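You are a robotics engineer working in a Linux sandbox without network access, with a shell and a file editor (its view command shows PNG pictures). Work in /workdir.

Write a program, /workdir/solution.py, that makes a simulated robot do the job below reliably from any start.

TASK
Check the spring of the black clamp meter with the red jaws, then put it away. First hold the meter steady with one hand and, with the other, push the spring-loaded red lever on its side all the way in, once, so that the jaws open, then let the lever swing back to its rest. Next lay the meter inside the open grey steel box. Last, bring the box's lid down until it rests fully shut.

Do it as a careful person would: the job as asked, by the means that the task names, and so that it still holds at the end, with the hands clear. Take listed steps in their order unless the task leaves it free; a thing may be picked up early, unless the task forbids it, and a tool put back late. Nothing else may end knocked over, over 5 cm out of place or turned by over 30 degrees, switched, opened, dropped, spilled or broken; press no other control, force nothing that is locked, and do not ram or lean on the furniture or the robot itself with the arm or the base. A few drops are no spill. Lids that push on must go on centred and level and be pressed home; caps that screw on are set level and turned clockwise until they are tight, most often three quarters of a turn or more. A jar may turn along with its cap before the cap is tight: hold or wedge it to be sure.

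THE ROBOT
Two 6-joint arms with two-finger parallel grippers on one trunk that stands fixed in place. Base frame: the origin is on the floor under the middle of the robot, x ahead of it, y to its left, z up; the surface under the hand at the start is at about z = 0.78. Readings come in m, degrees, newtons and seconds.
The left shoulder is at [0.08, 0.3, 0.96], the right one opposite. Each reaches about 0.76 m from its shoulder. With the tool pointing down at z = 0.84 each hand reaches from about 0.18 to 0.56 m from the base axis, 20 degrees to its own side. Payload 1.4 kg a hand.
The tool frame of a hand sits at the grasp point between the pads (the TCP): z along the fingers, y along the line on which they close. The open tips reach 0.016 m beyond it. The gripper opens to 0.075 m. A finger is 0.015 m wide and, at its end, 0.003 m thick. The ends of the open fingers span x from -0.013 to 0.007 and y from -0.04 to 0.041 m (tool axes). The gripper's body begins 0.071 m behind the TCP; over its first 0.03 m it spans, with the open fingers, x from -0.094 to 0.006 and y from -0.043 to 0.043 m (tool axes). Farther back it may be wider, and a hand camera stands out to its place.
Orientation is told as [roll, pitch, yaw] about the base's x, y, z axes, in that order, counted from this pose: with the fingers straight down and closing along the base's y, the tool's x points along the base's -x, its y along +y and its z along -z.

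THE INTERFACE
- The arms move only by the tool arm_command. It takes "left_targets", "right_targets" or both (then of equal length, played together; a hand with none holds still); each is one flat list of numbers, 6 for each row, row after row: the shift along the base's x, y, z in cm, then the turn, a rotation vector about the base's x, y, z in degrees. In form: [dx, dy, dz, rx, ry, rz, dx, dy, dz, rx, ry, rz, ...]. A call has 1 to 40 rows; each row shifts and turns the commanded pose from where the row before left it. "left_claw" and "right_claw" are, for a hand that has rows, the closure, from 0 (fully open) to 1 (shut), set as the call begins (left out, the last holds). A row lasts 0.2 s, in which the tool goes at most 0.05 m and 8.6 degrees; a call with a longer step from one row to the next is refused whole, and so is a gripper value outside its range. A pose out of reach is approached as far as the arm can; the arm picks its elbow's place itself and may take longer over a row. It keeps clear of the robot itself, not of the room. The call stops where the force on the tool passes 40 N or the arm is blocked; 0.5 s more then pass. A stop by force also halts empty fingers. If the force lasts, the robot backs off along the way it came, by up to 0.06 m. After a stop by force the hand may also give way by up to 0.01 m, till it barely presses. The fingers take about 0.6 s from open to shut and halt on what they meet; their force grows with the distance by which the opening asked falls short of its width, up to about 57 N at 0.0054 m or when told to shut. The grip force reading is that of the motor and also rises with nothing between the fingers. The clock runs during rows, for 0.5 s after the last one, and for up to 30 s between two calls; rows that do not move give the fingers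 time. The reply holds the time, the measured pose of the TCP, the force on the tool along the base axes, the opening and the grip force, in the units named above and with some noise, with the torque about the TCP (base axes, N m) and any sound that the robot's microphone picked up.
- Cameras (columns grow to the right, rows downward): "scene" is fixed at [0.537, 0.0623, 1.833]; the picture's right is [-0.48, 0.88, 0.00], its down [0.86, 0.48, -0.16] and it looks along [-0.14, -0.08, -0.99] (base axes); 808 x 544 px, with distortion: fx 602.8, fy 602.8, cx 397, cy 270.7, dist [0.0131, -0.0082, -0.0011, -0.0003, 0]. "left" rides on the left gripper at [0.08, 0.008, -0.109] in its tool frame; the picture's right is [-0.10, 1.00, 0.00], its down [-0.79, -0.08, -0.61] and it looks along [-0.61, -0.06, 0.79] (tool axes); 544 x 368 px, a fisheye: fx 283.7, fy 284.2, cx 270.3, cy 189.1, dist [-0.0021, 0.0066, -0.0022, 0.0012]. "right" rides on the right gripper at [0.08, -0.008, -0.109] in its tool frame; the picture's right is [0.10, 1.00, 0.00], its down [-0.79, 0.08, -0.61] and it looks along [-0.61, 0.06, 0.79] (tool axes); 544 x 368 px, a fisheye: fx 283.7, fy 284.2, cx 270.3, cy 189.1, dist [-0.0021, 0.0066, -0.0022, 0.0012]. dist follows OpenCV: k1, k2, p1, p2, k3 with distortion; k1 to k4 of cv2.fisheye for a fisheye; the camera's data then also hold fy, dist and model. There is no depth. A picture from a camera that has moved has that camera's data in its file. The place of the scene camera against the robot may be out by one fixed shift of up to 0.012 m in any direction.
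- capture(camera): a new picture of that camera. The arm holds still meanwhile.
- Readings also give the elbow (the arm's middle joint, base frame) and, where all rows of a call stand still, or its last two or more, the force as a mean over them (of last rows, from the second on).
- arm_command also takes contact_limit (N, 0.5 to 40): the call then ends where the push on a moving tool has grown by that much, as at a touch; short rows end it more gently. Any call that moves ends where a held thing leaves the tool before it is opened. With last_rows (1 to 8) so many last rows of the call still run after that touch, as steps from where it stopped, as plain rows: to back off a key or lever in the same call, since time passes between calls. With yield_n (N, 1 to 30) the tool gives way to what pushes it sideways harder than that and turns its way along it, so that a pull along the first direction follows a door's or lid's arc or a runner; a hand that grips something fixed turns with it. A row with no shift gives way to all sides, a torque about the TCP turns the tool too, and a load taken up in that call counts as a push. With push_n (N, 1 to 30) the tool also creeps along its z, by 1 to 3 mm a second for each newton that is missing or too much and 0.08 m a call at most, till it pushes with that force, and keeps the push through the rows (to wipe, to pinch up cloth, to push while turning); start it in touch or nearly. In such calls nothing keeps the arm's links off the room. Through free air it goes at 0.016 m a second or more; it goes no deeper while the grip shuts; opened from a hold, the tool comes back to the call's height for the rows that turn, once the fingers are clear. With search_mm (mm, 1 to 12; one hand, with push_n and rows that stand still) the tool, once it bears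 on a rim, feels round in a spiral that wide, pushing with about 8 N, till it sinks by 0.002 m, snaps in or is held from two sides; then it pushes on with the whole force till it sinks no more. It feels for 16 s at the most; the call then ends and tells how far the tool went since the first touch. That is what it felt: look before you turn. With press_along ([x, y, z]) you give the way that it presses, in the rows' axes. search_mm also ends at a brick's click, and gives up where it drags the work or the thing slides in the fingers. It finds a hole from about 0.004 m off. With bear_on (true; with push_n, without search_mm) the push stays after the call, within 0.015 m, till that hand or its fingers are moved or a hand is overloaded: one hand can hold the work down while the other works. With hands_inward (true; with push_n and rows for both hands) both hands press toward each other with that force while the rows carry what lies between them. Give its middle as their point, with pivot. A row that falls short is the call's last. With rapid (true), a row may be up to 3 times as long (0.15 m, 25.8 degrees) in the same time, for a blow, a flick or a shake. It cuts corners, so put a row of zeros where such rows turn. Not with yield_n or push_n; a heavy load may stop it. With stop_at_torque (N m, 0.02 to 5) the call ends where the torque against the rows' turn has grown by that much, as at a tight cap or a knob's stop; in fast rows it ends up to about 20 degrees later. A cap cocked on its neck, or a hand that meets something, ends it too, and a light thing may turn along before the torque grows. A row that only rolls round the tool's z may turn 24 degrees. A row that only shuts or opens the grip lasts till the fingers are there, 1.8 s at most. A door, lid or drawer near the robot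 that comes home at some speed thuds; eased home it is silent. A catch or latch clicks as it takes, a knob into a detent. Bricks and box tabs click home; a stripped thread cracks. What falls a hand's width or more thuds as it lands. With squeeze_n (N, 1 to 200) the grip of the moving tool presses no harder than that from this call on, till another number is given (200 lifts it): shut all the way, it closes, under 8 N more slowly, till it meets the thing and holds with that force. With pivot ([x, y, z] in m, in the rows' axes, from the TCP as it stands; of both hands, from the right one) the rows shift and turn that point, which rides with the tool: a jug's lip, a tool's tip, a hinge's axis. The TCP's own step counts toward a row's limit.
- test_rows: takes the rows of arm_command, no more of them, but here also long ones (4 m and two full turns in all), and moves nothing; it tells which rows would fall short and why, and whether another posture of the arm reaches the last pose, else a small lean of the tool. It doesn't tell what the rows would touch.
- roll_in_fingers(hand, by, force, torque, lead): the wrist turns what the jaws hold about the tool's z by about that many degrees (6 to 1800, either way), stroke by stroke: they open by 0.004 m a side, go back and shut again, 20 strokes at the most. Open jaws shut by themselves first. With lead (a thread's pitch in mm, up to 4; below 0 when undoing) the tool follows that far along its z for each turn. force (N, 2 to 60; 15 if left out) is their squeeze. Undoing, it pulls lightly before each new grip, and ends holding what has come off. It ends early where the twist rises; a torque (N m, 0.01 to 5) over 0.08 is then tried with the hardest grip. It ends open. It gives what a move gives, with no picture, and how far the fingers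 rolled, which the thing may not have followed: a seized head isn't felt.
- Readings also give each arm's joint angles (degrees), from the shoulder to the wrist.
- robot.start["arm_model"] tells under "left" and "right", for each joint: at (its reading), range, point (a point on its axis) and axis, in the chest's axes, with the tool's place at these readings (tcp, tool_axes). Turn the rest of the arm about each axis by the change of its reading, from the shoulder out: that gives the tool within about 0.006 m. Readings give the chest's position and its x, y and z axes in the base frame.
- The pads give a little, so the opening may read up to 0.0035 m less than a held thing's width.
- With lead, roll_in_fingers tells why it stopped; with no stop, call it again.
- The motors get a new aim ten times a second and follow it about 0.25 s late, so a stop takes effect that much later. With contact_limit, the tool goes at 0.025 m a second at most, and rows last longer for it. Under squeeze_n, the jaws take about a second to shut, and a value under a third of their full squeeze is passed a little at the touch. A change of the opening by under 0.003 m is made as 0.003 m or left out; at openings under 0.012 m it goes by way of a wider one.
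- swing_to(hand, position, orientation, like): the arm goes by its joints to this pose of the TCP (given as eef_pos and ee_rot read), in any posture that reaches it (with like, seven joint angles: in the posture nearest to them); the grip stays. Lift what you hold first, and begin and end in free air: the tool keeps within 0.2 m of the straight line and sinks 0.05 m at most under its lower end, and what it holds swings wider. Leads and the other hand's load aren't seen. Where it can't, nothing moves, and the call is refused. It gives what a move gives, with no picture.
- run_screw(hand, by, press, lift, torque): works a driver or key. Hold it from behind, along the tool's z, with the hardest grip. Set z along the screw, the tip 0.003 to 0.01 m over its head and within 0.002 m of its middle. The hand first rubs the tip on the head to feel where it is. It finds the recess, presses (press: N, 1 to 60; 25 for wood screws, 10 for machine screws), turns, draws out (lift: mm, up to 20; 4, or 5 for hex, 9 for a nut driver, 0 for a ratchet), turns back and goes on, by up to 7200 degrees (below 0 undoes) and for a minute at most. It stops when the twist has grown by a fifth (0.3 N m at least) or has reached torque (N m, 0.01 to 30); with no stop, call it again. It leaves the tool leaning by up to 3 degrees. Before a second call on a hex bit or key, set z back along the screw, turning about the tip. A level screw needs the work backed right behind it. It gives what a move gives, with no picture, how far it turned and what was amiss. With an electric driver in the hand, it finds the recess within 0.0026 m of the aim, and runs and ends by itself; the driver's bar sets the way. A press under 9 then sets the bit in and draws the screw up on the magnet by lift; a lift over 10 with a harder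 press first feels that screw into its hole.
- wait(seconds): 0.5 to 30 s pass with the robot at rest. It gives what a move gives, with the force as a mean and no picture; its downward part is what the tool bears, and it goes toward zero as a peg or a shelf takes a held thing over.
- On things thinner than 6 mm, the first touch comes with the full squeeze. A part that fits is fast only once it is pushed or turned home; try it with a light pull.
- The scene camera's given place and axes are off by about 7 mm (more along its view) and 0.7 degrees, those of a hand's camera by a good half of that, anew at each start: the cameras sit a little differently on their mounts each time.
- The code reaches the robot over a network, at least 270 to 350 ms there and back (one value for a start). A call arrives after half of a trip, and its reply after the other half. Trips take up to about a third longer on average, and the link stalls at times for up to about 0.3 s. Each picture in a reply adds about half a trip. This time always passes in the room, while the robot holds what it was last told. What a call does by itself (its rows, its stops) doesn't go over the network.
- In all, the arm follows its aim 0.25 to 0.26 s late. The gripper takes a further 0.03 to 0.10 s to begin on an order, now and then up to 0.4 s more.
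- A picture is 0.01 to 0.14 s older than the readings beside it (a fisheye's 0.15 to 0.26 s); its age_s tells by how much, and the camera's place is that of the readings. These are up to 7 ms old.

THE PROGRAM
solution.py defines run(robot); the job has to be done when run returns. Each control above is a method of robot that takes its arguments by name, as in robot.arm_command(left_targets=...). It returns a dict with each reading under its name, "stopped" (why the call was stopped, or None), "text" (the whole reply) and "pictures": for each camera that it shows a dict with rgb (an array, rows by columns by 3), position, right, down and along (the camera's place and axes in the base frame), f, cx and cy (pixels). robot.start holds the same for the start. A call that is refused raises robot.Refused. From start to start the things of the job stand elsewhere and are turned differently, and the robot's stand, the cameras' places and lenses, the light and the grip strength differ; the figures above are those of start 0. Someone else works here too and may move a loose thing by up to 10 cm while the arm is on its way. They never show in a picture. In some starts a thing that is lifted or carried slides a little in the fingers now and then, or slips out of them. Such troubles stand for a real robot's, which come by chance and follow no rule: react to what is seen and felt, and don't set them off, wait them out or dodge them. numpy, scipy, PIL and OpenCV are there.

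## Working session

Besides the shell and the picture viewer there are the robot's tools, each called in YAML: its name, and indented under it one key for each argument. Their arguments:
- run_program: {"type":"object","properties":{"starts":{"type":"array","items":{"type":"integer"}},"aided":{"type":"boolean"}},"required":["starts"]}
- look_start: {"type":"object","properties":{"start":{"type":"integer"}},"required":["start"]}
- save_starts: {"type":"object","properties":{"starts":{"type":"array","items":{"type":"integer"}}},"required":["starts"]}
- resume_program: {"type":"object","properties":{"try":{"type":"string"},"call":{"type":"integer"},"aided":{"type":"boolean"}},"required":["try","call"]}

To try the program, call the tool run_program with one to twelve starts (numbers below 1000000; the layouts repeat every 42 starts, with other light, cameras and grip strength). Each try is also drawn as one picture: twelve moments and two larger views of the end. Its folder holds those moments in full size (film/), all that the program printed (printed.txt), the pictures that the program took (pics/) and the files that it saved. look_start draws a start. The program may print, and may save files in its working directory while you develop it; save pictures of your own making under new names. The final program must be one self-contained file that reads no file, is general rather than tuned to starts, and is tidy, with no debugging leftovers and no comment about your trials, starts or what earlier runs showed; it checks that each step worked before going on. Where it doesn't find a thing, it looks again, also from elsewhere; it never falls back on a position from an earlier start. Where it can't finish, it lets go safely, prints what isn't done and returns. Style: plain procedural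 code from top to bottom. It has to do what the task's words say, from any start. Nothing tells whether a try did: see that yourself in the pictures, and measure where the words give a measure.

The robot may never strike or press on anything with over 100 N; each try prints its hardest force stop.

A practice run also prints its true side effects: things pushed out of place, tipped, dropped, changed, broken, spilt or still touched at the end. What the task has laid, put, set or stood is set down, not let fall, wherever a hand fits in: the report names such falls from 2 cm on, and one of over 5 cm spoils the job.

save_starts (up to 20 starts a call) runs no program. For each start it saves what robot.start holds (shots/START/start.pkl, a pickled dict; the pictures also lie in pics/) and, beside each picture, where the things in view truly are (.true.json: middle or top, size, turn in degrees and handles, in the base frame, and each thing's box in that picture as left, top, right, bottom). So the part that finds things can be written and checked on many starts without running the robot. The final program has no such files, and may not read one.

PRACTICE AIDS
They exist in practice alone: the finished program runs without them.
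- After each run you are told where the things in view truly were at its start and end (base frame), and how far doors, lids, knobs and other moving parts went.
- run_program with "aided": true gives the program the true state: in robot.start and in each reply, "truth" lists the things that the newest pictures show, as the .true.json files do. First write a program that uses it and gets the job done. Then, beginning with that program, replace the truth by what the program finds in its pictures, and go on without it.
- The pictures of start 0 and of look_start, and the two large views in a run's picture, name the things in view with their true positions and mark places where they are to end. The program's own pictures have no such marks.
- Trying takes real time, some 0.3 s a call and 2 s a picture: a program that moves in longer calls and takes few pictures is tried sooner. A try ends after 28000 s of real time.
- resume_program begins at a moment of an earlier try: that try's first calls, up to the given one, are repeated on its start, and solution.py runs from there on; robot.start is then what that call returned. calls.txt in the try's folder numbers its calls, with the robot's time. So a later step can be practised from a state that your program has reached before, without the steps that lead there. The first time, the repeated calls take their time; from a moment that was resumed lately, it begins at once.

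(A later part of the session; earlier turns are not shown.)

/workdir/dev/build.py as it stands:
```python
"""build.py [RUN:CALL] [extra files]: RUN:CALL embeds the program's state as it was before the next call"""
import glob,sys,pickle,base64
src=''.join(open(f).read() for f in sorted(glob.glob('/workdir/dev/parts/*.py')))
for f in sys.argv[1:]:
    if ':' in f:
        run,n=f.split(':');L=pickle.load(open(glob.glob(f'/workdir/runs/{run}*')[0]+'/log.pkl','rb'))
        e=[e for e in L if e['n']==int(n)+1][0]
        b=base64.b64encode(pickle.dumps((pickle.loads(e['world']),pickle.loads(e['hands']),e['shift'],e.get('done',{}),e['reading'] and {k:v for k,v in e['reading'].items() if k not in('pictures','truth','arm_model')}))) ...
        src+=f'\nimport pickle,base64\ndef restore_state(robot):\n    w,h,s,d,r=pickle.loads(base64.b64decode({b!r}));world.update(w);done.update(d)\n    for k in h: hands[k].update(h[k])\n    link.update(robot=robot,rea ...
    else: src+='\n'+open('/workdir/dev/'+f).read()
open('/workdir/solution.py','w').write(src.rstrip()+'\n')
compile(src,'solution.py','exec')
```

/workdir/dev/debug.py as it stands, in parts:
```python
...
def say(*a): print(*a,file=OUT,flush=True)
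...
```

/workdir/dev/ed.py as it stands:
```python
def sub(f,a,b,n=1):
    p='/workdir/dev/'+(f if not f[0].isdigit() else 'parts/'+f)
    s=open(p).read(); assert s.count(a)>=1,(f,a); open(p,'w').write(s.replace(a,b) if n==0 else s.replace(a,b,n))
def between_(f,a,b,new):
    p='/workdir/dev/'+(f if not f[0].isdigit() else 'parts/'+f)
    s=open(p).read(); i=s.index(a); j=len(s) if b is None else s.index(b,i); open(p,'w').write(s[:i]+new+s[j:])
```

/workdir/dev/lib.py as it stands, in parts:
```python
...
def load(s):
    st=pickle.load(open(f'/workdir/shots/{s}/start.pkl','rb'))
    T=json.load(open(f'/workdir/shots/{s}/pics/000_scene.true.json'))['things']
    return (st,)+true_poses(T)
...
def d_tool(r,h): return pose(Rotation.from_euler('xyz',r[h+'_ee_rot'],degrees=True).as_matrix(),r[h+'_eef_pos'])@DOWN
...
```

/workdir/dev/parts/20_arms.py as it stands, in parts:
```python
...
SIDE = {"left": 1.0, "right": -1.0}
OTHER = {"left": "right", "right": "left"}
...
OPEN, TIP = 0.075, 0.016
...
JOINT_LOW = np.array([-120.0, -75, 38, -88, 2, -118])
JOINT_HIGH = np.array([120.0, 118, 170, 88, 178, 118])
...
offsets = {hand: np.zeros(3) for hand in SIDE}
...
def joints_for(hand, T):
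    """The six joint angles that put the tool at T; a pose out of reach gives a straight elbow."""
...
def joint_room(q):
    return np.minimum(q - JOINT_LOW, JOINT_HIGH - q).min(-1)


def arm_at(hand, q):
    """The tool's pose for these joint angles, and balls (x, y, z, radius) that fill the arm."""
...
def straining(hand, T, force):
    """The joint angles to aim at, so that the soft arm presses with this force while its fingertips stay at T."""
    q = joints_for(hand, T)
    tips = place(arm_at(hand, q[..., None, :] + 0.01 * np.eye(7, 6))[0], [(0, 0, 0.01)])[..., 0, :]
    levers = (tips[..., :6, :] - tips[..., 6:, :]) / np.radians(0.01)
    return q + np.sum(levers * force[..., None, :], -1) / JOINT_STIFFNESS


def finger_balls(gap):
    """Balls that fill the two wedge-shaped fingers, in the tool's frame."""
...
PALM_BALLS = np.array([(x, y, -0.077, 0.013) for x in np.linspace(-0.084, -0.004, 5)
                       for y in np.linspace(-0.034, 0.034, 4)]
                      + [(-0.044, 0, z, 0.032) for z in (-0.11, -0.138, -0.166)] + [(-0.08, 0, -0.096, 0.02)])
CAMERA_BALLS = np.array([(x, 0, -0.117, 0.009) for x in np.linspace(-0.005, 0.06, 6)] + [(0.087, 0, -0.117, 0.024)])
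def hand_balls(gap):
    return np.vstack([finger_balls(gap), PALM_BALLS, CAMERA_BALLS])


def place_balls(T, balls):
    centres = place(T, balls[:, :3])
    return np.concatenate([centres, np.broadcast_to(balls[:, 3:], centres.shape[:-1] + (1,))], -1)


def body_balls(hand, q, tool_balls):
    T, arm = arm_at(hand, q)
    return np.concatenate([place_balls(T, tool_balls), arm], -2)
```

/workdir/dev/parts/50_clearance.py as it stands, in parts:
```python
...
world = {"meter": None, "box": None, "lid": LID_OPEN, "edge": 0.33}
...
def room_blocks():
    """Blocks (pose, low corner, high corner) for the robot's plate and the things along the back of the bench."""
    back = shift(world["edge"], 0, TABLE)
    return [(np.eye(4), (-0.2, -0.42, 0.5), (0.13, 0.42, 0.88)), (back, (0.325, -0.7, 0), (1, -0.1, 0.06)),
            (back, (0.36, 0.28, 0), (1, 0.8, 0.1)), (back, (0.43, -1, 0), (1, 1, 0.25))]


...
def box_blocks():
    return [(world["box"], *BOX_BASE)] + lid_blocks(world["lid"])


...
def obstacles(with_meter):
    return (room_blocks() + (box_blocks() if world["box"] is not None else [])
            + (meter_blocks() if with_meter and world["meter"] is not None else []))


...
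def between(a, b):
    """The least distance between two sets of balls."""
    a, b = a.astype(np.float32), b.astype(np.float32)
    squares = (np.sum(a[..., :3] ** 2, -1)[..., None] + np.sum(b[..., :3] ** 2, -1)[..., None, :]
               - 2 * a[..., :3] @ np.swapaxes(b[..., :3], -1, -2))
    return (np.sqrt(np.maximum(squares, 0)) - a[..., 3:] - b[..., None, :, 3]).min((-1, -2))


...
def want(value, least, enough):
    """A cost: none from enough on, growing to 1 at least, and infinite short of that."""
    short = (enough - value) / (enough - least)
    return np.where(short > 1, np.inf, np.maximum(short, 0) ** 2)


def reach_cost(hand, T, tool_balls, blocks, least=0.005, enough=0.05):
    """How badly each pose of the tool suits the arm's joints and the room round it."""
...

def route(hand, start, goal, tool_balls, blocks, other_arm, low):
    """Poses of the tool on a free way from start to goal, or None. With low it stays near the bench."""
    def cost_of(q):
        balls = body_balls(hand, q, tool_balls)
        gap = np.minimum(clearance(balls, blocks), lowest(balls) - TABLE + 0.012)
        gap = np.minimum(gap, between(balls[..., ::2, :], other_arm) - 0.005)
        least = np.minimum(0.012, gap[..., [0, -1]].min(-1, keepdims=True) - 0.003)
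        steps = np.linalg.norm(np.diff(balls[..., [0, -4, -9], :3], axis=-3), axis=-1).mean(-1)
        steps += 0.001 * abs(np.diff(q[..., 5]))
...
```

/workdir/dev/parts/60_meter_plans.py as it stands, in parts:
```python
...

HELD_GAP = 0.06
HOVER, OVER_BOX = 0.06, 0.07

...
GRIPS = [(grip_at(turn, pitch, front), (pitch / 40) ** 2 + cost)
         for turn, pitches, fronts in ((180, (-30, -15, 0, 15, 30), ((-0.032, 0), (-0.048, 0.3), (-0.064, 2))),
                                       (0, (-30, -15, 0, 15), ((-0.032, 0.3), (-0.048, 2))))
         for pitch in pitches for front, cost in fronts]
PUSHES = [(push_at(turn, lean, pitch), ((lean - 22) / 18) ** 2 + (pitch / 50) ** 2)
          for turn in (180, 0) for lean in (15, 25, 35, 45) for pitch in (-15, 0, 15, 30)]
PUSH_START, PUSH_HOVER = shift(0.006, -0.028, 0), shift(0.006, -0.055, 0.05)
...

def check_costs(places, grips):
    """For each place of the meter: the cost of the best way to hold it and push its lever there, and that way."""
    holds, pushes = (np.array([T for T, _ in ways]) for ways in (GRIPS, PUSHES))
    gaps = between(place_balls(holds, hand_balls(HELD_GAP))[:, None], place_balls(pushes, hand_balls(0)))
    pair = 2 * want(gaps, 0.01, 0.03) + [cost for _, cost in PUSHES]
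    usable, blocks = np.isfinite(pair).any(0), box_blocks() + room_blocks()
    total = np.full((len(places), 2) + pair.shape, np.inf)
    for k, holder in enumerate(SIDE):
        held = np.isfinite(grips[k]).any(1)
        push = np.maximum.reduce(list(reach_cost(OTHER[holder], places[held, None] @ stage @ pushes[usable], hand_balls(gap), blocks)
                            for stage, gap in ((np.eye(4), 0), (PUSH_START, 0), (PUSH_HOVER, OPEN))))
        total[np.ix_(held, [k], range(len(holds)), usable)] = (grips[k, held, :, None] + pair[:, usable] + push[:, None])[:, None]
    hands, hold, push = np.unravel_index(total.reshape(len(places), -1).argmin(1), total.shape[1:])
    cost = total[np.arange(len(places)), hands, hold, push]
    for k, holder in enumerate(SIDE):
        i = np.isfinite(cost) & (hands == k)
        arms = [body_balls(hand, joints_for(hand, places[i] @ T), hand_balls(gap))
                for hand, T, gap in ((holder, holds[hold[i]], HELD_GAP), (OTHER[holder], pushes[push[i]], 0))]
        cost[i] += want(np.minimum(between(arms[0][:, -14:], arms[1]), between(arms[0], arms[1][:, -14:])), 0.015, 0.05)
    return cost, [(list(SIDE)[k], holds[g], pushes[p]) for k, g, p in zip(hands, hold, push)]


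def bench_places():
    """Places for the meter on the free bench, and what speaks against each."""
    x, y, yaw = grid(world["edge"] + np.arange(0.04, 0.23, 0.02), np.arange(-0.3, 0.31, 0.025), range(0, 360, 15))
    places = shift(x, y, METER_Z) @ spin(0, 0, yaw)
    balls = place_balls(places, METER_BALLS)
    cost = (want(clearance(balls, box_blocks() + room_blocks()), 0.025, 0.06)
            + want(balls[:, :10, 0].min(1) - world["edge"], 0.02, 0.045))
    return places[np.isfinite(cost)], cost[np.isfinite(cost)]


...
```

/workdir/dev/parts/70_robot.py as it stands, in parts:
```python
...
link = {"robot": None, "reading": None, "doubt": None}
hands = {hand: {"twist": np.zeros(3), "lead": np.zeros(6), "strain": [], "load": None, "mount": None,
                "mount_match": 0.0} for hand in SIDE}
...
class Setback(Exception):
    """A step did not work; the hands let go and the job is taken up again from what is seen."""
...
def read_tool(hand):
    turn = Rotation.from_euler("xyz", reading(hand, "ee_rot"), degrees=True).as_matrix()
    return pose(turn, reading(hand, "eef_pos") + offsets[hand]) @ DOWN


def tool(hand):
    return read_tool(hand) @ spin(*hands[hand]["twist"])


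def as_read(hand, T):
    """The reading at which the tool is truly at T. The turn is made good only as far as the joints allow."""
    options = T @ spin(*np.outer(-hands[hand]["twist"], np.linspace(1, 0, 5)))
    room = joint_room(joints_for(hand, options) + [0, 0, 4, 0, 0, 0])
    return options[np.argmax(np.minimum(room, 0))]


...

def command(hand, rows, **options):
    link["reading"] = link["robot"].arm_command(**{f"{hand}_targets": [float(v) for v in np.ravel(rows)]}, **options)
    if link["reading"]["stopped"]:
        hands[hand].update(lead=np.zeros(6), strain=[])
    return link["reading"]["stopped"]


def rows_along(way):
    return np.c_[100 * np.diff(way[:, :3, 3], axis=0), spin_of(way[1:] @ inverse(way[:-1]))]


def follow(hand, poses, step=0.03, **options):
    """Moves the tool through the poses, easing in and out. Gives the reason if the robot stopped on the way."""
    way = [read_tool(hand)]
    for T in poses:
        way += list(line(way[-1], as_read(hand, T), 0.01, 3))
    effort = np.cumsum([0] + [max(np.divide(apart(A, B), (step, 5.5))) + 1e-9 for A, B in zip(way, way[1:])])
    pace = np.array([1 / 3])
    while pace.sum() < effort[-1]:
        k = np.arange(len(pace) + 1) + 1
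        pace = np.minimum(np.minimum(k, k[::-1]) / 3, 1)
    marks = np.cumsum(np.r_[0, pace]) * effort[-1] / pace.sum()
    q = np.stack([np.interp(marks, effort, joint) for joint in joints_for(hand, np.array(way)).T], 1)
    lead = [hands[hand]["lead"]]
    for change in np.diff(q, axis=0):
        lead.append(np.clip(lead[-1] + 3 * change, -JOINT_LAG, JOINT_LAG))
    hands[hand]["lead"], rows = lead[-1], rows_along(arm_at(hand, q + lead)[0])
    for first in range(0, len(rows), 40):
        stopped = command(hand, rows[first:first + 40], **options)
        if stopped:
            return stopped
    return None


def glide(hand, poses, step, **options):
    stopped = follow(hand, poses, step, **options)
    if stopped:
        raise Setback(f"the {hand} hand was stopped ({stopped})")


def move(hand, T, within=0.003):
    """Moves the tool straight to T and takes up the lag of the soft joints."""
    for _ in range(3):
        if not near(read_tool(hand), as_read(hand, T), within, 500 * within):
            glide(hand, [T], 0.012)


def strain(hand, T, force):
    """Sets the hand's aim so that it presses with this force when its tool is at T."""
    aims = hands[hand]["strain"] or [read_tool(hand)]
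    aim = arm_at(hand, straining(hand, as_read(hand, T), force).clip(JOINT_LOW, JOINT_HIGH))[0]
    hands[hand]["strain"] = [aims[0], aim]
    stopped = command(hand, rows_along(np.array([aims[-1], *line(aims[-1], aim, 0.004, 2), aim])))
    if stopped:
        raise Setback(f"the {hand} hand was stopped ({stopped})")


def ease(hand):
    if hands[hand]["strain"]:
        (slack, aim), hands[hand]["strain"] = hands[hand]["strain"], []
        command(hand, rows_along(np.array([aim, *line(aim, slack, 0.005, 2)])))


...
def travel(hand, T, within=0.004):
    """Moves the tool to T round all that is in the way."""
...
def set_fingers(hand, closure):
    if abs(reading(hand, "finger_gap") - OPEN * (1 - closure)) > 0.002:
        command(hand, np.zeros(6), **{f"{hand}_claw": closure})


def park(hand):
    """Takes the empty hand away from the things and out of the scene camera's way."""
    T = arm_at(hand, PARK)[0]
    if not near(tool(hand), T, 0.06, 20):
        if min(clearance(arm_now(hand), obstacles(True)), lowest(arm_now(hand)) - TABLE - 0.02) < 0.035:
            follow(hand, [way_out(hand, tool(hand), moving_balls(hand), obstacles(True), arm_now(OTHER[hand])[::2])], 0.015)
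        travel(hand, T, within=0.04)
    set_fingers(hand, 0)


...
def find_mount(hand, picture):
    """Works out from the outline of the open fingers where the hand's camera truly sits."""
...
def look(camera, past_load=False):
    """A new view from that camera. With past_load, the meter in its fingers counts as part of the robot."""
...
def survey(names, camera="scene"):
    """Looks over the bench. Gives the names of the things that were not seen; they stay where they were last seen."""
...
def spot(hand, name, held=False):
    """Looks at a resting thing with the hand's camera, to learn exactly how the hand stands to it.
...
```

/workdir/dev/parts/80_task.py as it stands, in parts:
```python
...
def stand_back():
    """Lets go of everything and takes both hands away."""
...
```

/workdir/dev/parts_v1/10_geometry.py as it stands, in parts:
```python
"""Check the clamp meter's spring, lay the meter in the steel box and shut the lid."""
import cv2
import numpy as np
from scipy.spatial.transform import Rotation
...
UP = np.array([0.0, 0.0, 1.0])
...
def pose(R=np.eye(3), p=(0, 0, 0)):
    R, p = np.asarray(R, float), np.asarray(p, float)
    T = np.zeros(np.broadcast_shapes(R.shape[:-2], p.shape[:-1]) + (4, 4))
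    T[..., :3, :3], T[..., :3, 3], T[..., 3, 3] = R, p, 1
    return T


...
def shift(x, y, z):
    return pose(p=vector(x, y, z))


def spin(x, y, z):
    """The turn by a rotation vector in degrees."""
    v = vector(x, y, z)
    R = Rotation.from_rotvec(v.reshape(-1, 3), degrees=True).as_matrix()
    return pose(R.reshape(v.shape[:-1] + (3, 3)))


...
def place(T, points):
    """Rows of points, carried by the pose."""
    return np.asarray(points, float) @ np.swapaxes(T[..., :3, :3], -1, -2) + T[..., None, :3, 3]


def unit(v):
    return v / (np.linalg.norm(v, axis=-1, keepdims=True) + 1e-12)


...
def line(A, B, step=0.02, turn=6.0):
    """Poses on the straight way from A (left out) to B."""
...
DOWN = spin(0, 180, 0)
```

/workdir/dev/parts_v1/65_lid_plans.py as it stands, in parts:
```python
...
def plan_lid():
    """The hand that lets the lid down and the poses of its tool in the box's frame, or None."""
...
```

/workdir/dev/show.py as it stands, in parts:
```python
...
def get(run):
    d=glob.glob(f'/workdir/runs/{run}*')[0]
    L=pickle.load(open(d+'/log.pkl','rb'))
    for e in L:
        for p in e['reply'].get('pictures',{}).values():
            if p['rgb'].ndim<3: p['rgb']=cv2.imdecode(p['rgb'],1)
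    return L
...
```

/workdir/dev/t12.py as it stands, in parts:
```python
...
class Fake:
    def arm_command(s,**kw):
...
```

View /workdir/view/c1.png

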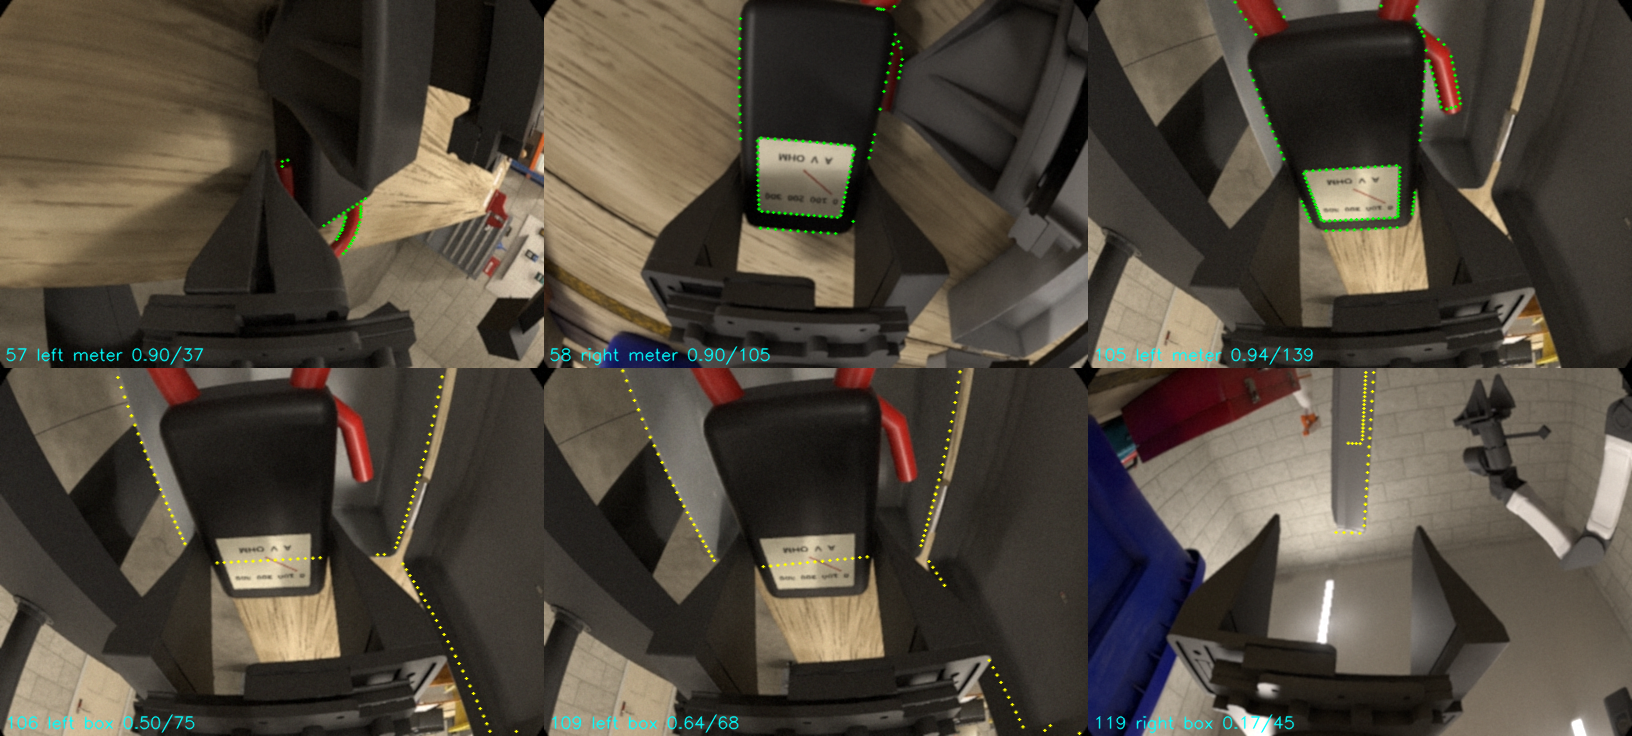

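```bash
cd /workdir/dev; cat > t22.py <<'E'
from show import *
def parts(h,T,gap):
    q=joints_for(h,T);TT,arm=arm_at(h,q)
    return {'fing':place_balls(TT,finger_balls(gap)),'palm':place_balls(TT,PALM_BALLS),'cam':place_balls(TT,CAMERA_BALLS),'arm':arm}
for run,ns in (('013',(67,70)),('014',(53,56)),('012',(53,))):
  L=get(run);aim={}
  for e in L:
    if e['name']!='arm_command': continue
    r=e['reply']
    for h in SIDE:
        aim.setdefault(h,d_tool(e['reading'],h))
        for k,row in enumerate(np.reshape(e['kw'].get(h+'_targets',[]),(-1,6))):
            aim[h]=pose((spin(*row[3:])@aim[h])[:3,:3],aim[h][:3,3]+row[:3]/100)
            if e['n'] in ns and k in((0,1,2,3) if e['n'] in(70,56) else (3,)):
                A=parts('left',aim['left'],0);out=''
                for nm,T in(('aim',aim['right']),('meas',d_tool(r,'right'))):
                    B=parts('right',T,.06)
                    out+=' | '+nm+' '+' '.join('%s-%s %d'%(a,b,1000*between(A[a],B[b])) for a in A for b in B if between(A[a],B[b])<.03)
                print(run,e['n'],k+1,out)
E
python t22.py
```

```text
013 67 4  | aim fing-cam -22 palm-cam -16 cam-palm -12 cam-cam 19 cam-arm 9 arm-arm -24 | meas fing-cam -4 palm-cam -18 cam-fing 21 cam-palm -10 cam-cam 3 cam-arm 26 arm-cam 21 arm-arm -3
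013 70 1  | aim fing-cam -24 palm-cam -18 cam-palm -13 cam-cam 18 cam-arm 8 arm-arm -25 | meas fing-cam -4 palm-cam -16 cam-fing 22 cam-palm -11 cam-cam 1 cam-arm 25 arm-cam 20 arm-arm -5
013 70 2  | aim fing-cam -26 palm-cam -19 cam-palm -15 cam-cam 17 cam-arm 7 arm-arm -26 | meas fing-cam -3 palm-cam -16 cam-fing 23 cam-palm -13 cam-cam -1 cam-arm 24 arm-cam 20 arm-arm -6
013 70 3  | aim fing-cam -27 palm-cam -21 cam-palm -17 cam-cam 16 cam-arm 7 arm-arm -27 | meas fing-cam -3 palm-cam -17 cam-fing 25 cam-palm -14 cam-cam -3 cam-arm 23 arm-cam 19 arm-arm -7
013 70 4  | aim fing-cam -28 palm-cam -22 cam-palm -18 cam-cam 16 cam-arm 6 arm-arm -28 | meas fing-cam -2 palm-cam -17 cam-fing 26 cam-palm -15 cam-cam -6 cam-arm 22 arm-cam 19 arm-arm -7
014 53 4  | aim fing-cam -25 palm-cam 23 cam-palm 18 cam-arm 17 arm-arm -1 | meas fing-cam -11 palm-cam -8 cam-palm 17 arm-arm 15
014 56 1  | aim fing-cam -26 palm-cam 23 palm-arm 28 cam-palm 16 cam-arm 10 arm-arm -2 | meas fing-cam -16 palm-cam -5 cam-palm 12 cam-arm 28 arm-arm 11
014 56 2  | aim fing-cam -24 palm-cam 23 palm-arm 25 cam-palm 15 cam-arm 8 arm-arm -3 | meas fing-cam -18 palm-cam -5 cam-palm 11 cam-arm 27 arm-arm 10
014 56 3  | aim fing-cam -22 palm-cam 23 palm-arm 23 cam-palm 15 cam-arm 6 arm-arm -4 | meas fing-cam -20 palm-cam -4 cam-palm 10 cam-arm 25 arm-arm 9
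014 56 4  | aim fing-cam -19 palm-cam 23 palm-arm 21 cam-palm 15 cam-arm 4 arm-arm -5 | meas fing-cam -23 palm-cam -2 cam-palm 8 cam-arm 24 arm-arm 8
012 53 4  | aim fing-fing 29 fing-palm 27 fing-cam -16 palm-cam -27 cam-cam 14 | meas fing-fing 15 fing-palm 0 fing-cam -4 palm-fing 26 palm-palm 14 palm-cam -29 cam-cam 21 arm-cam 0
```

```bash
cd /workdir/dev; cat > exp8.py <<'E'
import pickle
def probe(robot,tag,out,N):
    rng=np.random.default_rng(1)
    r=link['reading'];cur=pose(Rotation.from_euler('xyz',r['left_ee_rot'],degrees=True).as_matrix(),r['left_eef_pos'])@DOWN
    M=shift(*-offsets['right'])@world['meter'];keep=dict(offsets)
    for h in SIDE: offsets[h]=np.zeros(3)
    n=0
    while n<N:
        lean=rng.uniform(10,65);pitch=rng.uniform(-20,35);turn=rng.choice([0,180])+rng.uniform(-25,25)
        T=M@shift(rng.uniform(-.06,.05),-.10,rng.uniform(0,.09))@spin(lean,0,0)@spin(0,pitch,0)@spin(0,0,turn)@DOWN
        way=np.array([shift(*(M[:3,1]*0.004*k))@T for k in range(38)])
        if joint_room(joints_for('left',way)).min()<2: continue
        way=np.array([cur,shift(*(-M[:3,1]*.06))@T,*way])
        try: res=robot.test_rows(left_targets=[float(v) for v in rows_along(way).ravel()]);txt=res['text']
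        except robot.Refused as e: txt='REFUSED '+str(e)
        out.append((tag,way,txt,{k:v for k,v in r.items() if k not in('pictures','truth')}));n+=1
    offsets.update(keep)
def run(robot):
    restore_state(robot);out=[]
    set_fingers('left',1)
    probe(robot,'slack',out,90)
    strain('right',tool('right'),-18*UP)
    probe(robot,'strained',out,30)
    pickle.dump(out,open('probe.pkl','wb'))
    print(out[0][2][:600])
E
python build.py 014:35 exp8.py
```

```text
(no output)
```

resume_program:
  try: "014_start10"
  call: 35
  aided: true

```text
start 10: the program ran to its end; ended at 116 s after 122 calls; force stops 0; side effects: clamp meter is still touched; picture: runs/015_start10/film.png
truly, at the start (base frame, m): clamp meter middle [0.436, -0.093, 0.795], turned 135.0 degrees; clamp meter jaw lever middle [0.422, -0.042, 0.795], turned to -0.0 degrees (shut 0.0, open 24.0); cash box top [0.394, 0.249, 0.784], turned -91.0 degrees; cash box lid middle [0.524, 0.247, 0.914], turned to 105.0 degrees (shut 0.0, open 105.0); cash box middle [0.394, 0.249, 0.806], turned -91.0 degrees; bit case latch middle [0.642, -0.411, 0.825], turned to -0.0 degrees (shut 0.0, open 100.0); inner red case latch middle [0.691, 0.426, 0.864], turned to 0.0 degrees (shut 0.0, open 110.0); bit case lid middle [0.764, -0.397, 0.835], turned to -0.0 degrees (shut 0.0, open 100.0); wooden bit case middle [0.76, -0.398, 0.804], turned -83.0 degrees; grinding point middle [0.813, -0.28, 0.813], turned -84.0 degrees; grinding point middle [0.815, -0.298, 0.813], turned -83.0 degrees; grinding point middle [0.818, -0.316, 0.813], turned -83.0 degrees; grinding point middle [0.82, -0.334, 0.813], turned -83.0 degrees; grinding point middle [0.826, -0.389, 0.813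], turned -83.0 degrees; grinding point middle [0.828, -0.407, 0.813], turned -83.0 degrees
truly, at the end (base frame, m): clamp meter middle [0.384, -0.088, 0.795], turned -150.0 degrees; clamp meter jaw lever middle [0.331, -0.088, 0.795], turned to -0.0 degrees (shut 0.0, open 24.0); cash box top [0.394, 0.249, 0.784], turned -91.0 degrees; cash box lid middle [0.524, 0.247, 0.914], turned to 105.0 degrees (shut 0.0, open 105.0); cash box middle [0.394, 0.249, 0.806], turned -91.0 degrees; bit case latch middle [0.642, -0.411, 0.825], turned to -0.0 degrees (shut 0.0, open 100.0); grinding point middle [0.813, -0.28, 0.813], turned -84.0 degrees; grinding point middle [0.815, -0.298, 0.813], turned -83.0 degrees
truly, parts that move: clamp meter jaw lever turns from 0 (shut) to 24 (open) degrees: -0 at the start, -0 to -0 on the way, -0 at the end; cash box lid turns from 0 (shut) to 105 (open) degrees: 105 at the start, 105 to 105 on the way, 105 at the end; bit case latch turns from 0 (shut) to 100 (open) degrees: -0 at the start, -0 to -0 on the way, -0 at the end; inner red case latch turns from 0 (shut) to 110 (open) degrees: 0 at the start, 0 to 0 on the way, 0 at the end; bit case lid turns from 0 (shut) to 100 (open) degrees: -0 at the start, -0 to -0 on the way, -0 at the end
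every row is in reach
```

```bash
cd /workdir/dev; cat > t23.py <<'E'
from lib import *
import re,collections
P=pickle.load(open(glob.glob('/workdir/runs/015*')[0]+'/probe.pkl','rb'))
def parts(h,T,gap):
    q=joints_for(h,T);TT,arm=arm_at(h,q)
    return {'fing':place_balls(TT,finger_balls(gap)),'palm':place_balls(TT,PALM_BALLS),'cam':place_balls(TT,CAMERA_BALLS),'arm':arm}
print(collections.Counter((p[0],p[2][:22]) for p in P))
print([p[2][:400] for p in P if 'every' not in p[2]][:2])
for i,(tag,way,txt,r) in enumerate(P):
    if i>45 and i<90 or i>104: continue
    m=re.search(r'rows? (\d+)',txt);k=int(m.group(1)) if m else 39
    A=parts('left',way[k],0);B=parts('right',d_tool(r,'right'),.06)
    print(i,tag[:3],k if m else 'ok',' '.join('%s-%s %d'%(a,b,1000*between(A[a],B[b])) for a in A for b in B if between(A[a],B[b])<.02))
E
python t23.py
```

```text
Counter({('slack', 'left hand would fall s'): 83, ('strained', 'left hand would fall s'): 27, ('slack', 'every row is in reach'): 7, ('strained', 'every row is in reach'): 3})
['left hand would fall short: row 1, 2, 3, 4, 5, 6, 7, 8, 9, 10, 11, 12, 13, 14, 15, 16, 17, 18, 19, 20, 21, 22, 23, 24, 25, 26, 27, 28, 29, 30, 31, 32, 33, 34, 35, 36, 37, 38, 39 (row 1: joint 6 at its end (1 is at the shoulder); short by 0.203 m and 70.0 degrees; no clear posture reaches the last pose from here; it does with the tool turned by [5.0, -7.0, 12.0] degrees about the base axes)', 'left hand would fall short: row 1, 2, 3, 4, 5, 6, 7, 8, 9, 10, 11, 12, 13, 14, 15, 16, 17, 18, 19, 20, 21, 22, 23, 24, 25, 26, 27, 28, 29, 30, 31, 32, 33, 34, 35, 36, 37, 38, 39 (row 1: joint 6 at its end (1 is at the shoulder); short by 0.226 m and 67.0 degrees; no clear posture reaches the last pose from here; it does with the tool turned by [-8.0, -12.0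, 6.0] degrees about the base axes)']
0 sla ok fing-fing 15 fing-cam 15 palm-cam -14 cam-cam -18 arm-cam 17
1 sla 1 
2 sla 1 
3 sla 15 fing-fing -12 fing-palm -18 palm-fing 7 palm-palm 0 palm-cam 18 arm-palm 4 arm-arm 3
4 sla 1 
5 sla 13 fing-fing -9 fing-palm 3 palm-palm 14 arm-arm -23
6 sla 1 
7 sla 16 fing-fing 2 fing-palm 6 palm-palm 15 palm-cam 4 arm-arm -11
8 sla 30 fing-fing -5 fing-palm -21 fing-cam 0 palm-fing 10 palm-palm -2 palm-cam 17 palm-arm 9 arm-arm 18
9 sla 1 
10 sla 33 fing-fing 7 fing-palm -10 fing-cam -7 palm-palm 0 palm-cam -18 cam-cam -22 arm-cam 12 arm-arm -26
11 sla 25 fing-fing 17 fing-palm 4 fing-cam -2 palm-cam -22 cam-cam 9 arm-cam 19 arm-arm -28
12 sla 13 fing-fing -2 fing-palm 7 arm-arm 0
13 sla 32 fing-fing -18 fing-palm -21 fing-cam 3 palm-fing -8 palm-palm -14 palm-cam 5 palm-arm 4 arm-arm 14
14 sla ok fing-fing 7 fing-palm 12 fing-cam -7 palm-cam -26 cam-cam 11 arm-cam 19 arm-arm 15
15 sla 1 
16 sla 10 fing-fing 8 fing-palm 2 palm-palm 16 arm-arm -8
17 sla ok fing-cam -21 palm-cam -27 cam-cam 13 arm-arm -14
18 sla 1 
19 sla 13 fing-fing -3 fing-palm 18 palm-fing -12 palm-palm -1 arm-palm -7 arm-arm -5
20 sla 1 
21 sla 1 
22 sla 1 
23 sla 1 
24 sla 1 
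25 sla 1 
26 sla 12 fing-fing 6 fing-palm 11 arm-arm -27
27 sla 6 fing-fing 19 arm-arm -11
28 sla 1 
29 sla 16 fing-cam 12 palm-cam 19 arm-arm -26
30 sla 18 fing-fing -3 fing-palm -9 palm-palm 2 palm-cam 17 arm-arm -13
31 sla 5 fing-palm 18 arm-arm -16
32 sla 9 fing-fing 18 palm-arm 11 arm-arm -19
33 sla 36 fing-cam 8 palm-cam -6 cam-cam -9 arm-arm 0
34 sla 25 fing-fing -22 fing-palm -19 palm-fing -18 palm-palm -19 palm-cam 15 arm-palm 12 arm-arm -7
35 sla 1 
36 sla 34 fing-fing 0 fing-palm -19 fing-cam -10 palm-fing 7 palm-palm -3 palm-cam 1 palm-arm 15 arm-arm 15
37 sla 8 fing-fing 6 fing-palm 13 palm-palm 14 arm-palm 8 arm-arm 3
38 sla 16 fing-fing -15 fing-palm -16 palm-fing 9 palm-palm -3 palm-cam 19 arm-palm 15 arm-arm 6
39 sla 12 fing-fing -5 fing-palm 8 palm-palm 18 arm-arm -23
40 sla 33 fing-fing 0 fing-palm -7 fing-cam -21 palm-fing 16 palm-palm 5 palm-cam -15 arm-arm -17
41 sla 31 fing-fing -14 fing-palm -23 fing-cam 4 palm-fing -1 palm-palm -3 palm-cam 0
42 sla 1 
43 sla 1 
44 sla 36 fing-fing 17 palm-palm 9 palm-cam -30 cam-fing -7 cam-palm -16 cam-cam 14 arm-cam -15 arm-arm 12
45 sla 1 
90 str ok fing-fing 15 fing-cam 15 palm-cam -14 cam-cam -18 arm-cam 17
91 str 1 
92 str 1 
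93 str 15 fing-fing -12 fing-palm -18 palm-fing 6 palm-palm 0 palm-cam 17 arm-palm 3 arm-arm 3
94 str 1 
95 str 13 fing-fing -10 fing-palm 3 palm-palm 14 arm-arm -24
96 str 1 
97 str 16 fing-fing 2 fing-palm 5 palm-palm 15 palm-cam 4 arm-arm -11
98 str 30 fing-fing -5 fing-palm -21 fing-cam 0 palm-fing 10 palm-palm -3 palm-cam 16 palm-arm 9 arm-arm 18
99 str 1 
100 str 33 fing-fing 7 fing-palm -10 fing-cam -7 palm-palm 0 palm-cam -19 cam-cam -22 arm-cam 12 arm-arm -26
101 str 25 fing-fing 17 fing-palm 4 fing-cam -2 palm-cam -22 cam-cam 9 arm-cam 19 arm-arm -28
102 str 13 fing-fing -3 fing-palm 7 arm-arm 0
103 str 32 fing-fing -18 fing-palm -21 fing-cam 3 palm-fing -8 palm-palm -14 palm-cam 4 palm-arm 4 arm-arm 13
104 str ok fing-fing 7 fing-palm 12 fing-cam -7 palm-cam -26 cam-cam 10 arm-cam 19 arm-arm 15
```

```bash
cd /workdir/dev; cat > t23.py <<'E'
from lib import *
import re,collections
P=pickle.load(open(glob.glob('/workdir/runs/015*')[0]+'/probe.pkl','rb'))
def segs(h,T,gap):
    q=joints_for(h,T);TT,arm=arm_at(h,q);c=arm[:,:3]
    L=lambda a,b:np.linspace(a,b,25)
    p=lambda *x:place(TT,[x])[0]
    wrist=p(-.044,0,-.1663)
    return {'up':L(c[0],c[4]),'fore':L(c[4],c[10]),'w1':L(c[10],wrist),'w2':L(wrist,c[13]),'hand':L(wrist,p(-.044,0,-.08)),'fing':L(p(-.044,0,-.08),p(0,0,0)),'cam':L(p(.08,0,-.109),p(.08,0,-.109))}
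for i,(tag,way,txt,r) in enumerate(P[:90]):
    m=re.search(r'rows? (\d+)',txt);k=int(m.group(1)) if m else 39
    if k==1: continue
    why=re.search(r'\(row \d+: ([^;]*)',txt).group(1)[-12:] if m else 'ok'
    A=segs('left',way[k],0);B=segs('right',d_tool(r,'right'),.06)
    D={a+'-'+b:np.linalg.norm(A[a][:,None]-B[b],axis=-1).min() for a in A for b in B}
    print(i,k,why,' '.join('%s %d'%(n,1000*d) for n,d in sorted(D.items(),key=lambda x:x[1])[:6]))
E
python t23.py
```

```text
0 39 ok hand-cam 44 fing-cam 49 fing-fing 63 w1-cam 78 w2-cam 78 cam-cam 81
3 15 he other arm w2-w1 69 w2-w2 73 w2-hand 73 w2-fore 85 fing-cam 89 fing-fing 92
5 13 he other arm w2-fore 58 fing-fing 62 fing-hand 78 cam-cam 89 hand-hand 99 w2-w1 100
7 16 he other arm w2-fore 69 fing-fing 76 fing-cam 82 hand-cam 88 cam-cam 91 w2-w1 95
8 30 he other arm fing-fing 40 fing-hand 44 hand-hand 64 cam-cam 70 hand-fing 70 fing-cam 80
10 33 he other arm hand-cam 33 fing-cam 37 fing-fing 56 fore-fore 64 w1-fore 64 w2-fore 75
11 25 he other arm fing-cam 34 hand-cam 36 w1-fore 69 fore-fore 69 w2-fore 69 w2-cam 88
12 13 he other arm fing-fing 61 cam-cam 69 w2-fore 80 w2-w1 81 fing-hand 85 w2-w2 97
13 32 he other arm fing-fing 18 fing-hand 25 hand-hand 48 hand-fing 51 cam-cam 67 fing-w1 86
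14 39 ok fing-cam 18 hand-cam 19 fing-fing 70 cam-hand 79 fing-hand 84 w2-cam 85
16 10 he other arm w2-fore 73 w2-w1 81 fing-cam 94 w2-w2 95 w2-hand 95 fing-fing 98
17 39 ok fing-cam 31 hand-cam 47 w2-fore 66 cam-hand 87 cam-cam 90 cam-w1 94
19 13 he other arm w2-hand 60 w2-w2 61 w2-w1 61 fing-fing 88 hand-fing 97 w2-fing 97
26 12 he other arm w2-fore 51 fing-fing 82 fing-cam 86 fing-hand 90 fing-w1 108 fing-w2 108
27 6 he other arm w2-fore 69 w2-w1 89 fing-fing 96 fing-hand 103 fing-cam 110 fing-w1 112
29 16 he other arm w2-fore 55 fing-cam 57 hand-cam 80 w2-w1 104 hand-fore 121 w1-fore 122
30 18 he other arm fing-fing 62 w2-fore 67 fing-cam 82 w2-w1 85 fing-hand 87 hand-hand 92
31 5 he other arm w2-fore 64 w2-w1 90 fing-cam 98 hand-cam 104 w2-w2 104 w2-hand 104
32 9 he other arm w2-fore 59 fing-cam 91 fing-fing 95 fing-hand 98 fing-w1 109 fing-w2 109
33 36 he other arm cam-cam 61 fing-cam 62 hand-cam 67 fing-fing 78 fore-fore 89 w1-fore 89
34 25 he other arm fing-fing 41 fing-hand 50 hand-fing 53 hand-hand 53 w2-w2 65 w2-w1 81
36 34 he other arm fing-fing 57 fing-hand 63 fing-cam 64 cam-cam 66 hand-hand 72 hand-fing 79
37 8 he other arm w2-w1 72 w2-w2 77 w2-hand 77 w2-fore 85 fing-cam 99 hand-hand 115
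38 16 he other arm fing-cam 76 w2-w1 79 w2-w2 83 w2-hand 84 hand-hand 88 fing-hand 88
39 12 he other arm w2-fore 58 fing-fing 69 fing-hand 81 cam-cam 94 fing-cam 100 w2-w1 102
40 33 he other arm fing-cam 31 hand-cam 53 w2-fore 63 w2-w1 94 fing-fing 97 cam-cam 97
41 31 he other arm fing-fing 25 fing-hand 60 hand-fing 73 hand-hand 73 fing-cam 81 hand-cam 83
44 36 he other arm hand-cam 16 fing-cam 40 cam-fing 46 cam-hand 46 fing-fing 46 w2-cam 49
48 3 he other arm w2-fore 82 w2-w1 83 fing-fing 98 fing-hand 102 fing-w1 119 fing-w2 119
49 38 he other arm fing-fing 45 w2-cam 56 hand-cam 66 cam-fing 75 fing-cam 78 w1-cam 79
50 22 he other arm fing-cam 49 hand-cam 53 w2-fore 89 fore-fore 96 w1-fore 96 fing-fing 104
51 22 he other arm fing-fing 66 fing-hand 70 hand-hand 70 fing-cam 71 hand-fing 71 w2-w1 81
53 30 he other arm fing-fing 42 hand-fing 46 hand-hand 63 fing-hand 63 w2-hand 64 w2-w2 66
56 31 he other arm fing-fing 61 hand-fing 62 w2-hand 69 w2-w1 71 w2-w2 71 fing-cam 85
57 22 he other arm fing-fing 66 fing-hand 76 w2-w1 76 hand-hand 77 hand-fing 77 fing-cam 77
62 27 he other arm fing-fing 27 fing-hand 53 hand-fing 60 hand-hand 61 cam-cam 70 w2-w1 71
63 29 he other arm fing-cam 32 w2-fore 67 hand-cam 75 w2-w1 88 fing-fing 94 fing-hand 94
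65 32 he other arm fing-fing 40 cam-cam 49 hand-fing 57 fing-hand 65 w2-w1 65 hand-hand 66
68 24 he other arm fing-fing 37 fing-cam 53 hand-cam 56 w2-fore 62 fing-hand 65 w2-w1 101
71 11 he other arm w2-fore 76 w2-w1 82 fing-fing 83 fing-cam 99 fing-hand 100 hand-hand 102
72 6 he other arm w2-fore 75 w2-w1 81 fing-cam 98 w2-w2 100 w2-hand 100 hand-cam 119
74 9 he other arm w2-fore 56 fing-cam 84 hand-cam 94 w2-w1 99 fing-fing 112 hand-hand 120
75 39 ok fing-fing 43 hand-cam 49 hand-fing 58 w2-cam 61 w1-cam 64 fing-cam 66
77 29 he other arm hand-fing 54 fing-fing 54 hand-hand 62 fing-hand 62 w2-w2 67 w2-w1 67
79 39 ok hand-cam 14 fing-cam 16 cam-hand 66 fing-fing 67 w2-fore 75 cam-fing 78
80 39 ok fing-fing 30 cam-cam 50 hand-fing 50 fing-hand 56 hand-hand 60 hand-cam 84
81 39 ok hand-cam 42 fing-fing 44 w2-cam 52 w1-cam 55 hand-fing 56 fing-cam 66
85 15 he other arm w2-fore 62 fing-fing 64 fing-cam 85 hand-cam 89 w2-w1 93 fing-hand 93
```

```bash
cd /workdir/dev; python - <<'E'
from ed import *
sub('10_geometry.py','import cv2\n','import re\n\nimport cv2\n')
between_('70_robot.py','def command(','def rows_along','''def command(hand, rows, **options):
    """Plays the rows. Gives how many of them were reached, or raises a Setback if the robot stopped."""
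    reply = link["robot"].arm_command(**{f"{hand}_targets": [float(v) for v in np.ravel(rows)]}, **options)
    link["reading"] = reply
    if reply["stopped"]:
        hands[hand].update(lead=np.zeros(6), strain=[])
        raise Setback(f"the {hand} hand was stopped ({reply['stopped']})")
    short = re.search(r"out of reach.*?row (\\d+)", reply["text"])
    return int(short[1]) - 1 if short else len(rows)


''')
sub('70_robot.py','''def follow(hand, poses, step=0.03, **options):
    """Moves the tool through the poses, easing in and out. Gives the reason if the robot stopped on the way."""''','''def glide(hand, poses, step, **options):
    """Moves the tool through the poses, easing in and out, by at most step in a row."""''')
between_('70_robot.py','''        stopped = command(hand, rows[first''','def move(','''        part = rows[first:first + 40]
        if command(hand, part, **options) < len(part):
            raise Setback(f"the {hand} hand cannot reach that far")


def try_glide(hand, poses, step, **options):
    try:
        glide(hand, poses, step, **options)
    except Setback as trouble:
        print("Note:", trouble)


''')
between_('70_robot.py','def strain(','def ease(','''def strain(hand, T, force):
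    """Sets the hand's aim so that it presses with this force when its tool is at T, or as hard as it is allowed to."""
    aims = hands[hand]["strain"] or [read_tool(hand)]
    aim = arm_at(hand, straining(hand, as_read(hand, T), force).clip(JOINT_LOW - 1, JOINT_HIGH + 1))[0]
    way = np.array([aims[-1], *line(aims[-1], aim, 0.005, 2), aim])
    hands[hand]["strain"] = [aims[0], way[command(hand, rows_along(way))]]


''')
sub('70_robot.py','command(hand, np.zeros(6), ','command(hand, np.zeros((1, 6)), ')
sub('70_robot.py','follow(hand, [way_out','try_glide(hand, [way_out')
sub('80_task.py','follow(hand','try_glide(hand',0)
sub('50_clearance.py','def route(','''def vantage(hand, mount, point, like, blocks):
    """A pose, near the joint angles like, from which the hand's camera looks down on the point; or None."""
    q = like + np.random.default_rng(0).normal(0, 1, (20000, 6)) * np.linspace(5, 50, 20000)[:, None]
    T = arm_at(hand, q)[0]
    sight = point - (T @ mount)[:, :3, 3]
    good = ((np.sum(unit(sight) * (T @ mount)[:, :3, 2], 1) > 0.94) & (unit(sight)[:, 2] < -0.55)
            & (abs(np.linalg.norm(sight, axis=1) - 0.3) < 0.08) & (joint_room(q) > 0))
    cost = reach_cost(hand, T[good], hand_balls(OPEN), blocks, 0.035, 0.06) + np.sum((q[good] - like) ** 2, 1) / 900
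    return T[good][cost.argmin()] if np.isfinite(cost).any() else None


def route(''')
between_('60_meter_plans.py','def check_costs','def bench_places','''def check_costs(places, grips):
    """For each place of the meter: the cost of the best way to hold it and push its lever there, and that way."""
    holds, pushes = (np.array([T for T, _ in ways]) for ways in (GRIPS, PUSHES))
    gaps = between(place_balls(holds, hand_balls(HELD_GAP))[:, None], place_balls(pushes, hand_balls(0)))
    pair = 2 * want(gaps, 0.01, 0.03) + [cost for _, cost in PUSHES]
    usable, blocks = np.isfinite(pair).any(0), box_blocks() + room_blocks()
    total = np.full((len(places), 2) + pair.shape, np.inf)
    for k, (holder, pusher) in enumerate(OTHER.items()):
        held = np.isfinite(grips[k]).any(1)
        push = np.full((len(places), len(pushes)), np.inf)
        push[np.ix_(held, usable)] = np.max(
            [reach_cost(pusher, places[held, None] @ stage @ pushes[usable], hand_balls(gap), blocks)
             for stage, gap in ((np.eye(4), 0), (PUSH_START, 0), (PUSH_HOVER, OPEN))], 0)
        i, p = np.nonzero(np.isfinite(push))
        aim = straining(pusher, places[i] @ pushes[p], PUSH_FORCE * places[i, :3, 1])
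        push[i, p] += want(joint_room(aim + [0, 0, 8, 0, 0, 0]), 0, 6)
        pushing = body_balls(pusher, aim, PALM_BALLS[::3])[:, None, :-14][:, 0], arm_at(pusher, aim)[1][:, -6:]
        holding = body_balls(holder, joints_for(holder, places[i, None] @ holds), PALM_BALLS[::3])
        arms = between(holding, np.concatenate(pushing, 1)[:, None])
        total[i, k, :, p] = grips[k, i] + pair[:, p].T + push[i, p, None] + 3 * want(arms, 0.015, 0.05)
    ways = np.unravel_index(total.reshape(len(places), -1).argmin(1), total.shape[1:])
    return total.min((1, 2, 3)), [(list(SIDE)[k], holds[g], pushes[p]) for k, g, p in zip(*ways)]


''')
sub('60_meter_plans.py','''        pushing = body_balls(pusher, aim, PALM_BALLS[::3])[:, None, :-14][:, 0], arm_at(pusher, aim)[1][:, -6:]
        holding = body_balls(holder, joints_for(holder, places[i, None] @ holds), PALM_BALLS[::3])
        arms = between(holding, np.concatenate(pushing, 1)[:, None])
''','''        holding = body_balls(holder, joints_for(holder, places[i, None] @ holds), PALM_BALLS[::3])
        arms = between(holding, body_balls(pusher, aim, PALM_BALLS[::3])[:, None])
''')
sub('60_meter_plans.py','HELD_GAP = 0.06\n','HELD_GAP, PUSH_FORCE = 0.06, 16\n')
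E
python t11.py 0 2 3 7 10 17 28 31 38 5 6 9 11 12
```

```text
0 e0.35 M(0.50 -0.25 83) B(0.57 0.15 89) r g19 (0.47 -0.07 15 0) 8.2 | check l g13 p21 7.2 | l g15 BOX(0.00 -0.02 180 8) 3.1 5s
2 e0.30 M(0.40 -0.28 75) B(0.45 0.07 -10) r g6 (0.36 -0.22 150 0) 5.8 | check r g10 p7 5.8 | r g6 BOX(0.02 -0.02 -9 0) 1.6 6s
3 e0.40 M(0.54 -0.21 -119) B(0.53 0.06 -50) r g0 (0.46 -0.22 -165 0) 13.0 | check r g4 p31 11.7 | r g3 (0.48 -0.17 -59 0) 5.0 | l g15 BOX(0.00 0.00 0 0) 2.8 2s
7 e0.30 M(0.45 -0.18 -176) B(0.53 0.02 -69) r g0~12 (0.36 0.15 -105 0) 14.0 | check l g13 p7 5.9 | l g17 BOX(0.00 0.00 0 0) 1.8 6s
10 e0.30 M(0.44 -0.09 135) B(0.39 0.25 -91) r g6 (0.38 -0.10 -120 0) 5.1 | check l g10 p7 5.0 | l g6 BOX(0.00 0.00 180 0) 1.0 11s
17 e0.45 M(0.54 -0.23 -170) B(0.58 0.14 29) r g0 (0.49 -0.20 -165 0) 17.4 | check r g4 p31 15.4 | r g3 (0.51 -0.20 89 0) 8.0 | r g17 (0.55 -0.10 -30 0) 6.2 | l g15 BOX(0.00 0.00 0 0) 2.8 3s
28 e0.40 M(0.53 -0.11 -10) B(0.61 0.13 109) r g19~6 (0.50 -0.15 105 0) 16.7 | r g6 (0.46 -0.22 -165 0) 12.7 | check r g4 p31 12.6 | r g3 (0.48 -0.17 -59 0) 5.9 | l g15 BOX(0.00 -0.02 180 8) 3.7 4s
31 e0.45 M(0.52 -0.16 -51) B(0.56 0.17 -114) r g6 (0.55 -0.10 -45 0) 15.1 | check l g16 p31 14.4 | l g15 BOX(0.00 0.00 170 0) 3.5 2s
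38 e0.35 M(0.47 -0.29 -84) B(0.53 -0.00 -179) r g3 (0.47 -0.30 75 0) 13.4 | r g15 (0.45 0.20 45 0) 10.8 | l g19 (0.41 0.23 -90 0) 6.4 | check l g10 p7 5.7 | l g17 BOX(0.02 0.00 180 0) 1.6 5s
5 e0.30 M(0.38 -0.10 -9) B(0.50 0.21 59) r g19 (0.42 -0.05 15 0) 5.1 | check l g10 p25 4.5 | l g19 BOX(0.00 0.00 0 0) 1.0 11s
6 e0.30 M(0.50 -0.08 116) B(0.41 0.22 -34) r g19 (0.42 -0.05 15 0) 5.3 | check l g10 p25 4.5 | l g19 BOX(0.00 0.00 0 0) 1.0 10s
9 e0.35 M(0.46 -0.13 92) B(0.49 0.17 78) r g19 (0.47 -0.07 15 0) 6.8 | check l g13 p21 6.1 | l g17~6 BOX(0.00 0.00 180 0) 2.1 6s
11 e0.30 M(0.37 -0.17 59) B(0.41 0.08 -101) r g19 (0.40 -0.17 0 0) 6.9 | check l g13 p21 5.8 | r g17 BOX(0.00 0.00 180 0) 1.1 4s
12 e0.30 M(0.36 -0.25 -131) B(0.40 0.20 -88) check r g7 p26 7.4 | r g6 (0.36 -0.05 180 0) 2.1 | l g3 BOX(0.00 0.00 180 0) 0.5 7s
```

```bash
cd /workdir/dev; cat > exp9.py <<'E'
def run(robot):
    link.update(robot=robot, reading=robot.start)
    for hand in SIDE:
        find_mount(hand, robot.start["pictures"][hand])
    survey(["box", "meter"]);stand_back();survey(["box", "meter"])
    world['meter']=None
    try:
        hand, way = plan_lid()[:2]
        entry=world["box"] @ way[0] @ shift(0, 0, -0.015)
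        V=vantage(hand,hands[hand]['mount'],place(world['box'],[(0,0,0.07)])[0],joints_for(hand,entry),obstacles(True))
        say('vantage',joints_for(hand,V),'entry',joints_for(hand,entry))
        travel(hand,V,within=0.02)
        spot(hand,'box',True)
        travel(hand, entry, within=0.01)
        look(hand)
        move(hand, world["box"] @ way[0])
        look(hand)
        glide(hand, [world["box"] @ way[1]], 0.01, contact_limit=20)
        look(hand)
        for a in (2,4,6,8,10):
            glide(hand, world["box"] @ way[a:min(a+2,len(way)-1)], 0.012) if a<len(way)-1 else None
            look(hand)
        move(hand, world["box"] @ way[-2], within=0.005)
        look(hand)
        glide(hand, [world["box"] @ way[-1]], 0.004)
        look(hand)
        world["lid"] = 0
        stand_back()
        look('scene')
    except Setback as e: print(e)
E
python build.py exp9.py debug.py
```

```text
(no output)
```

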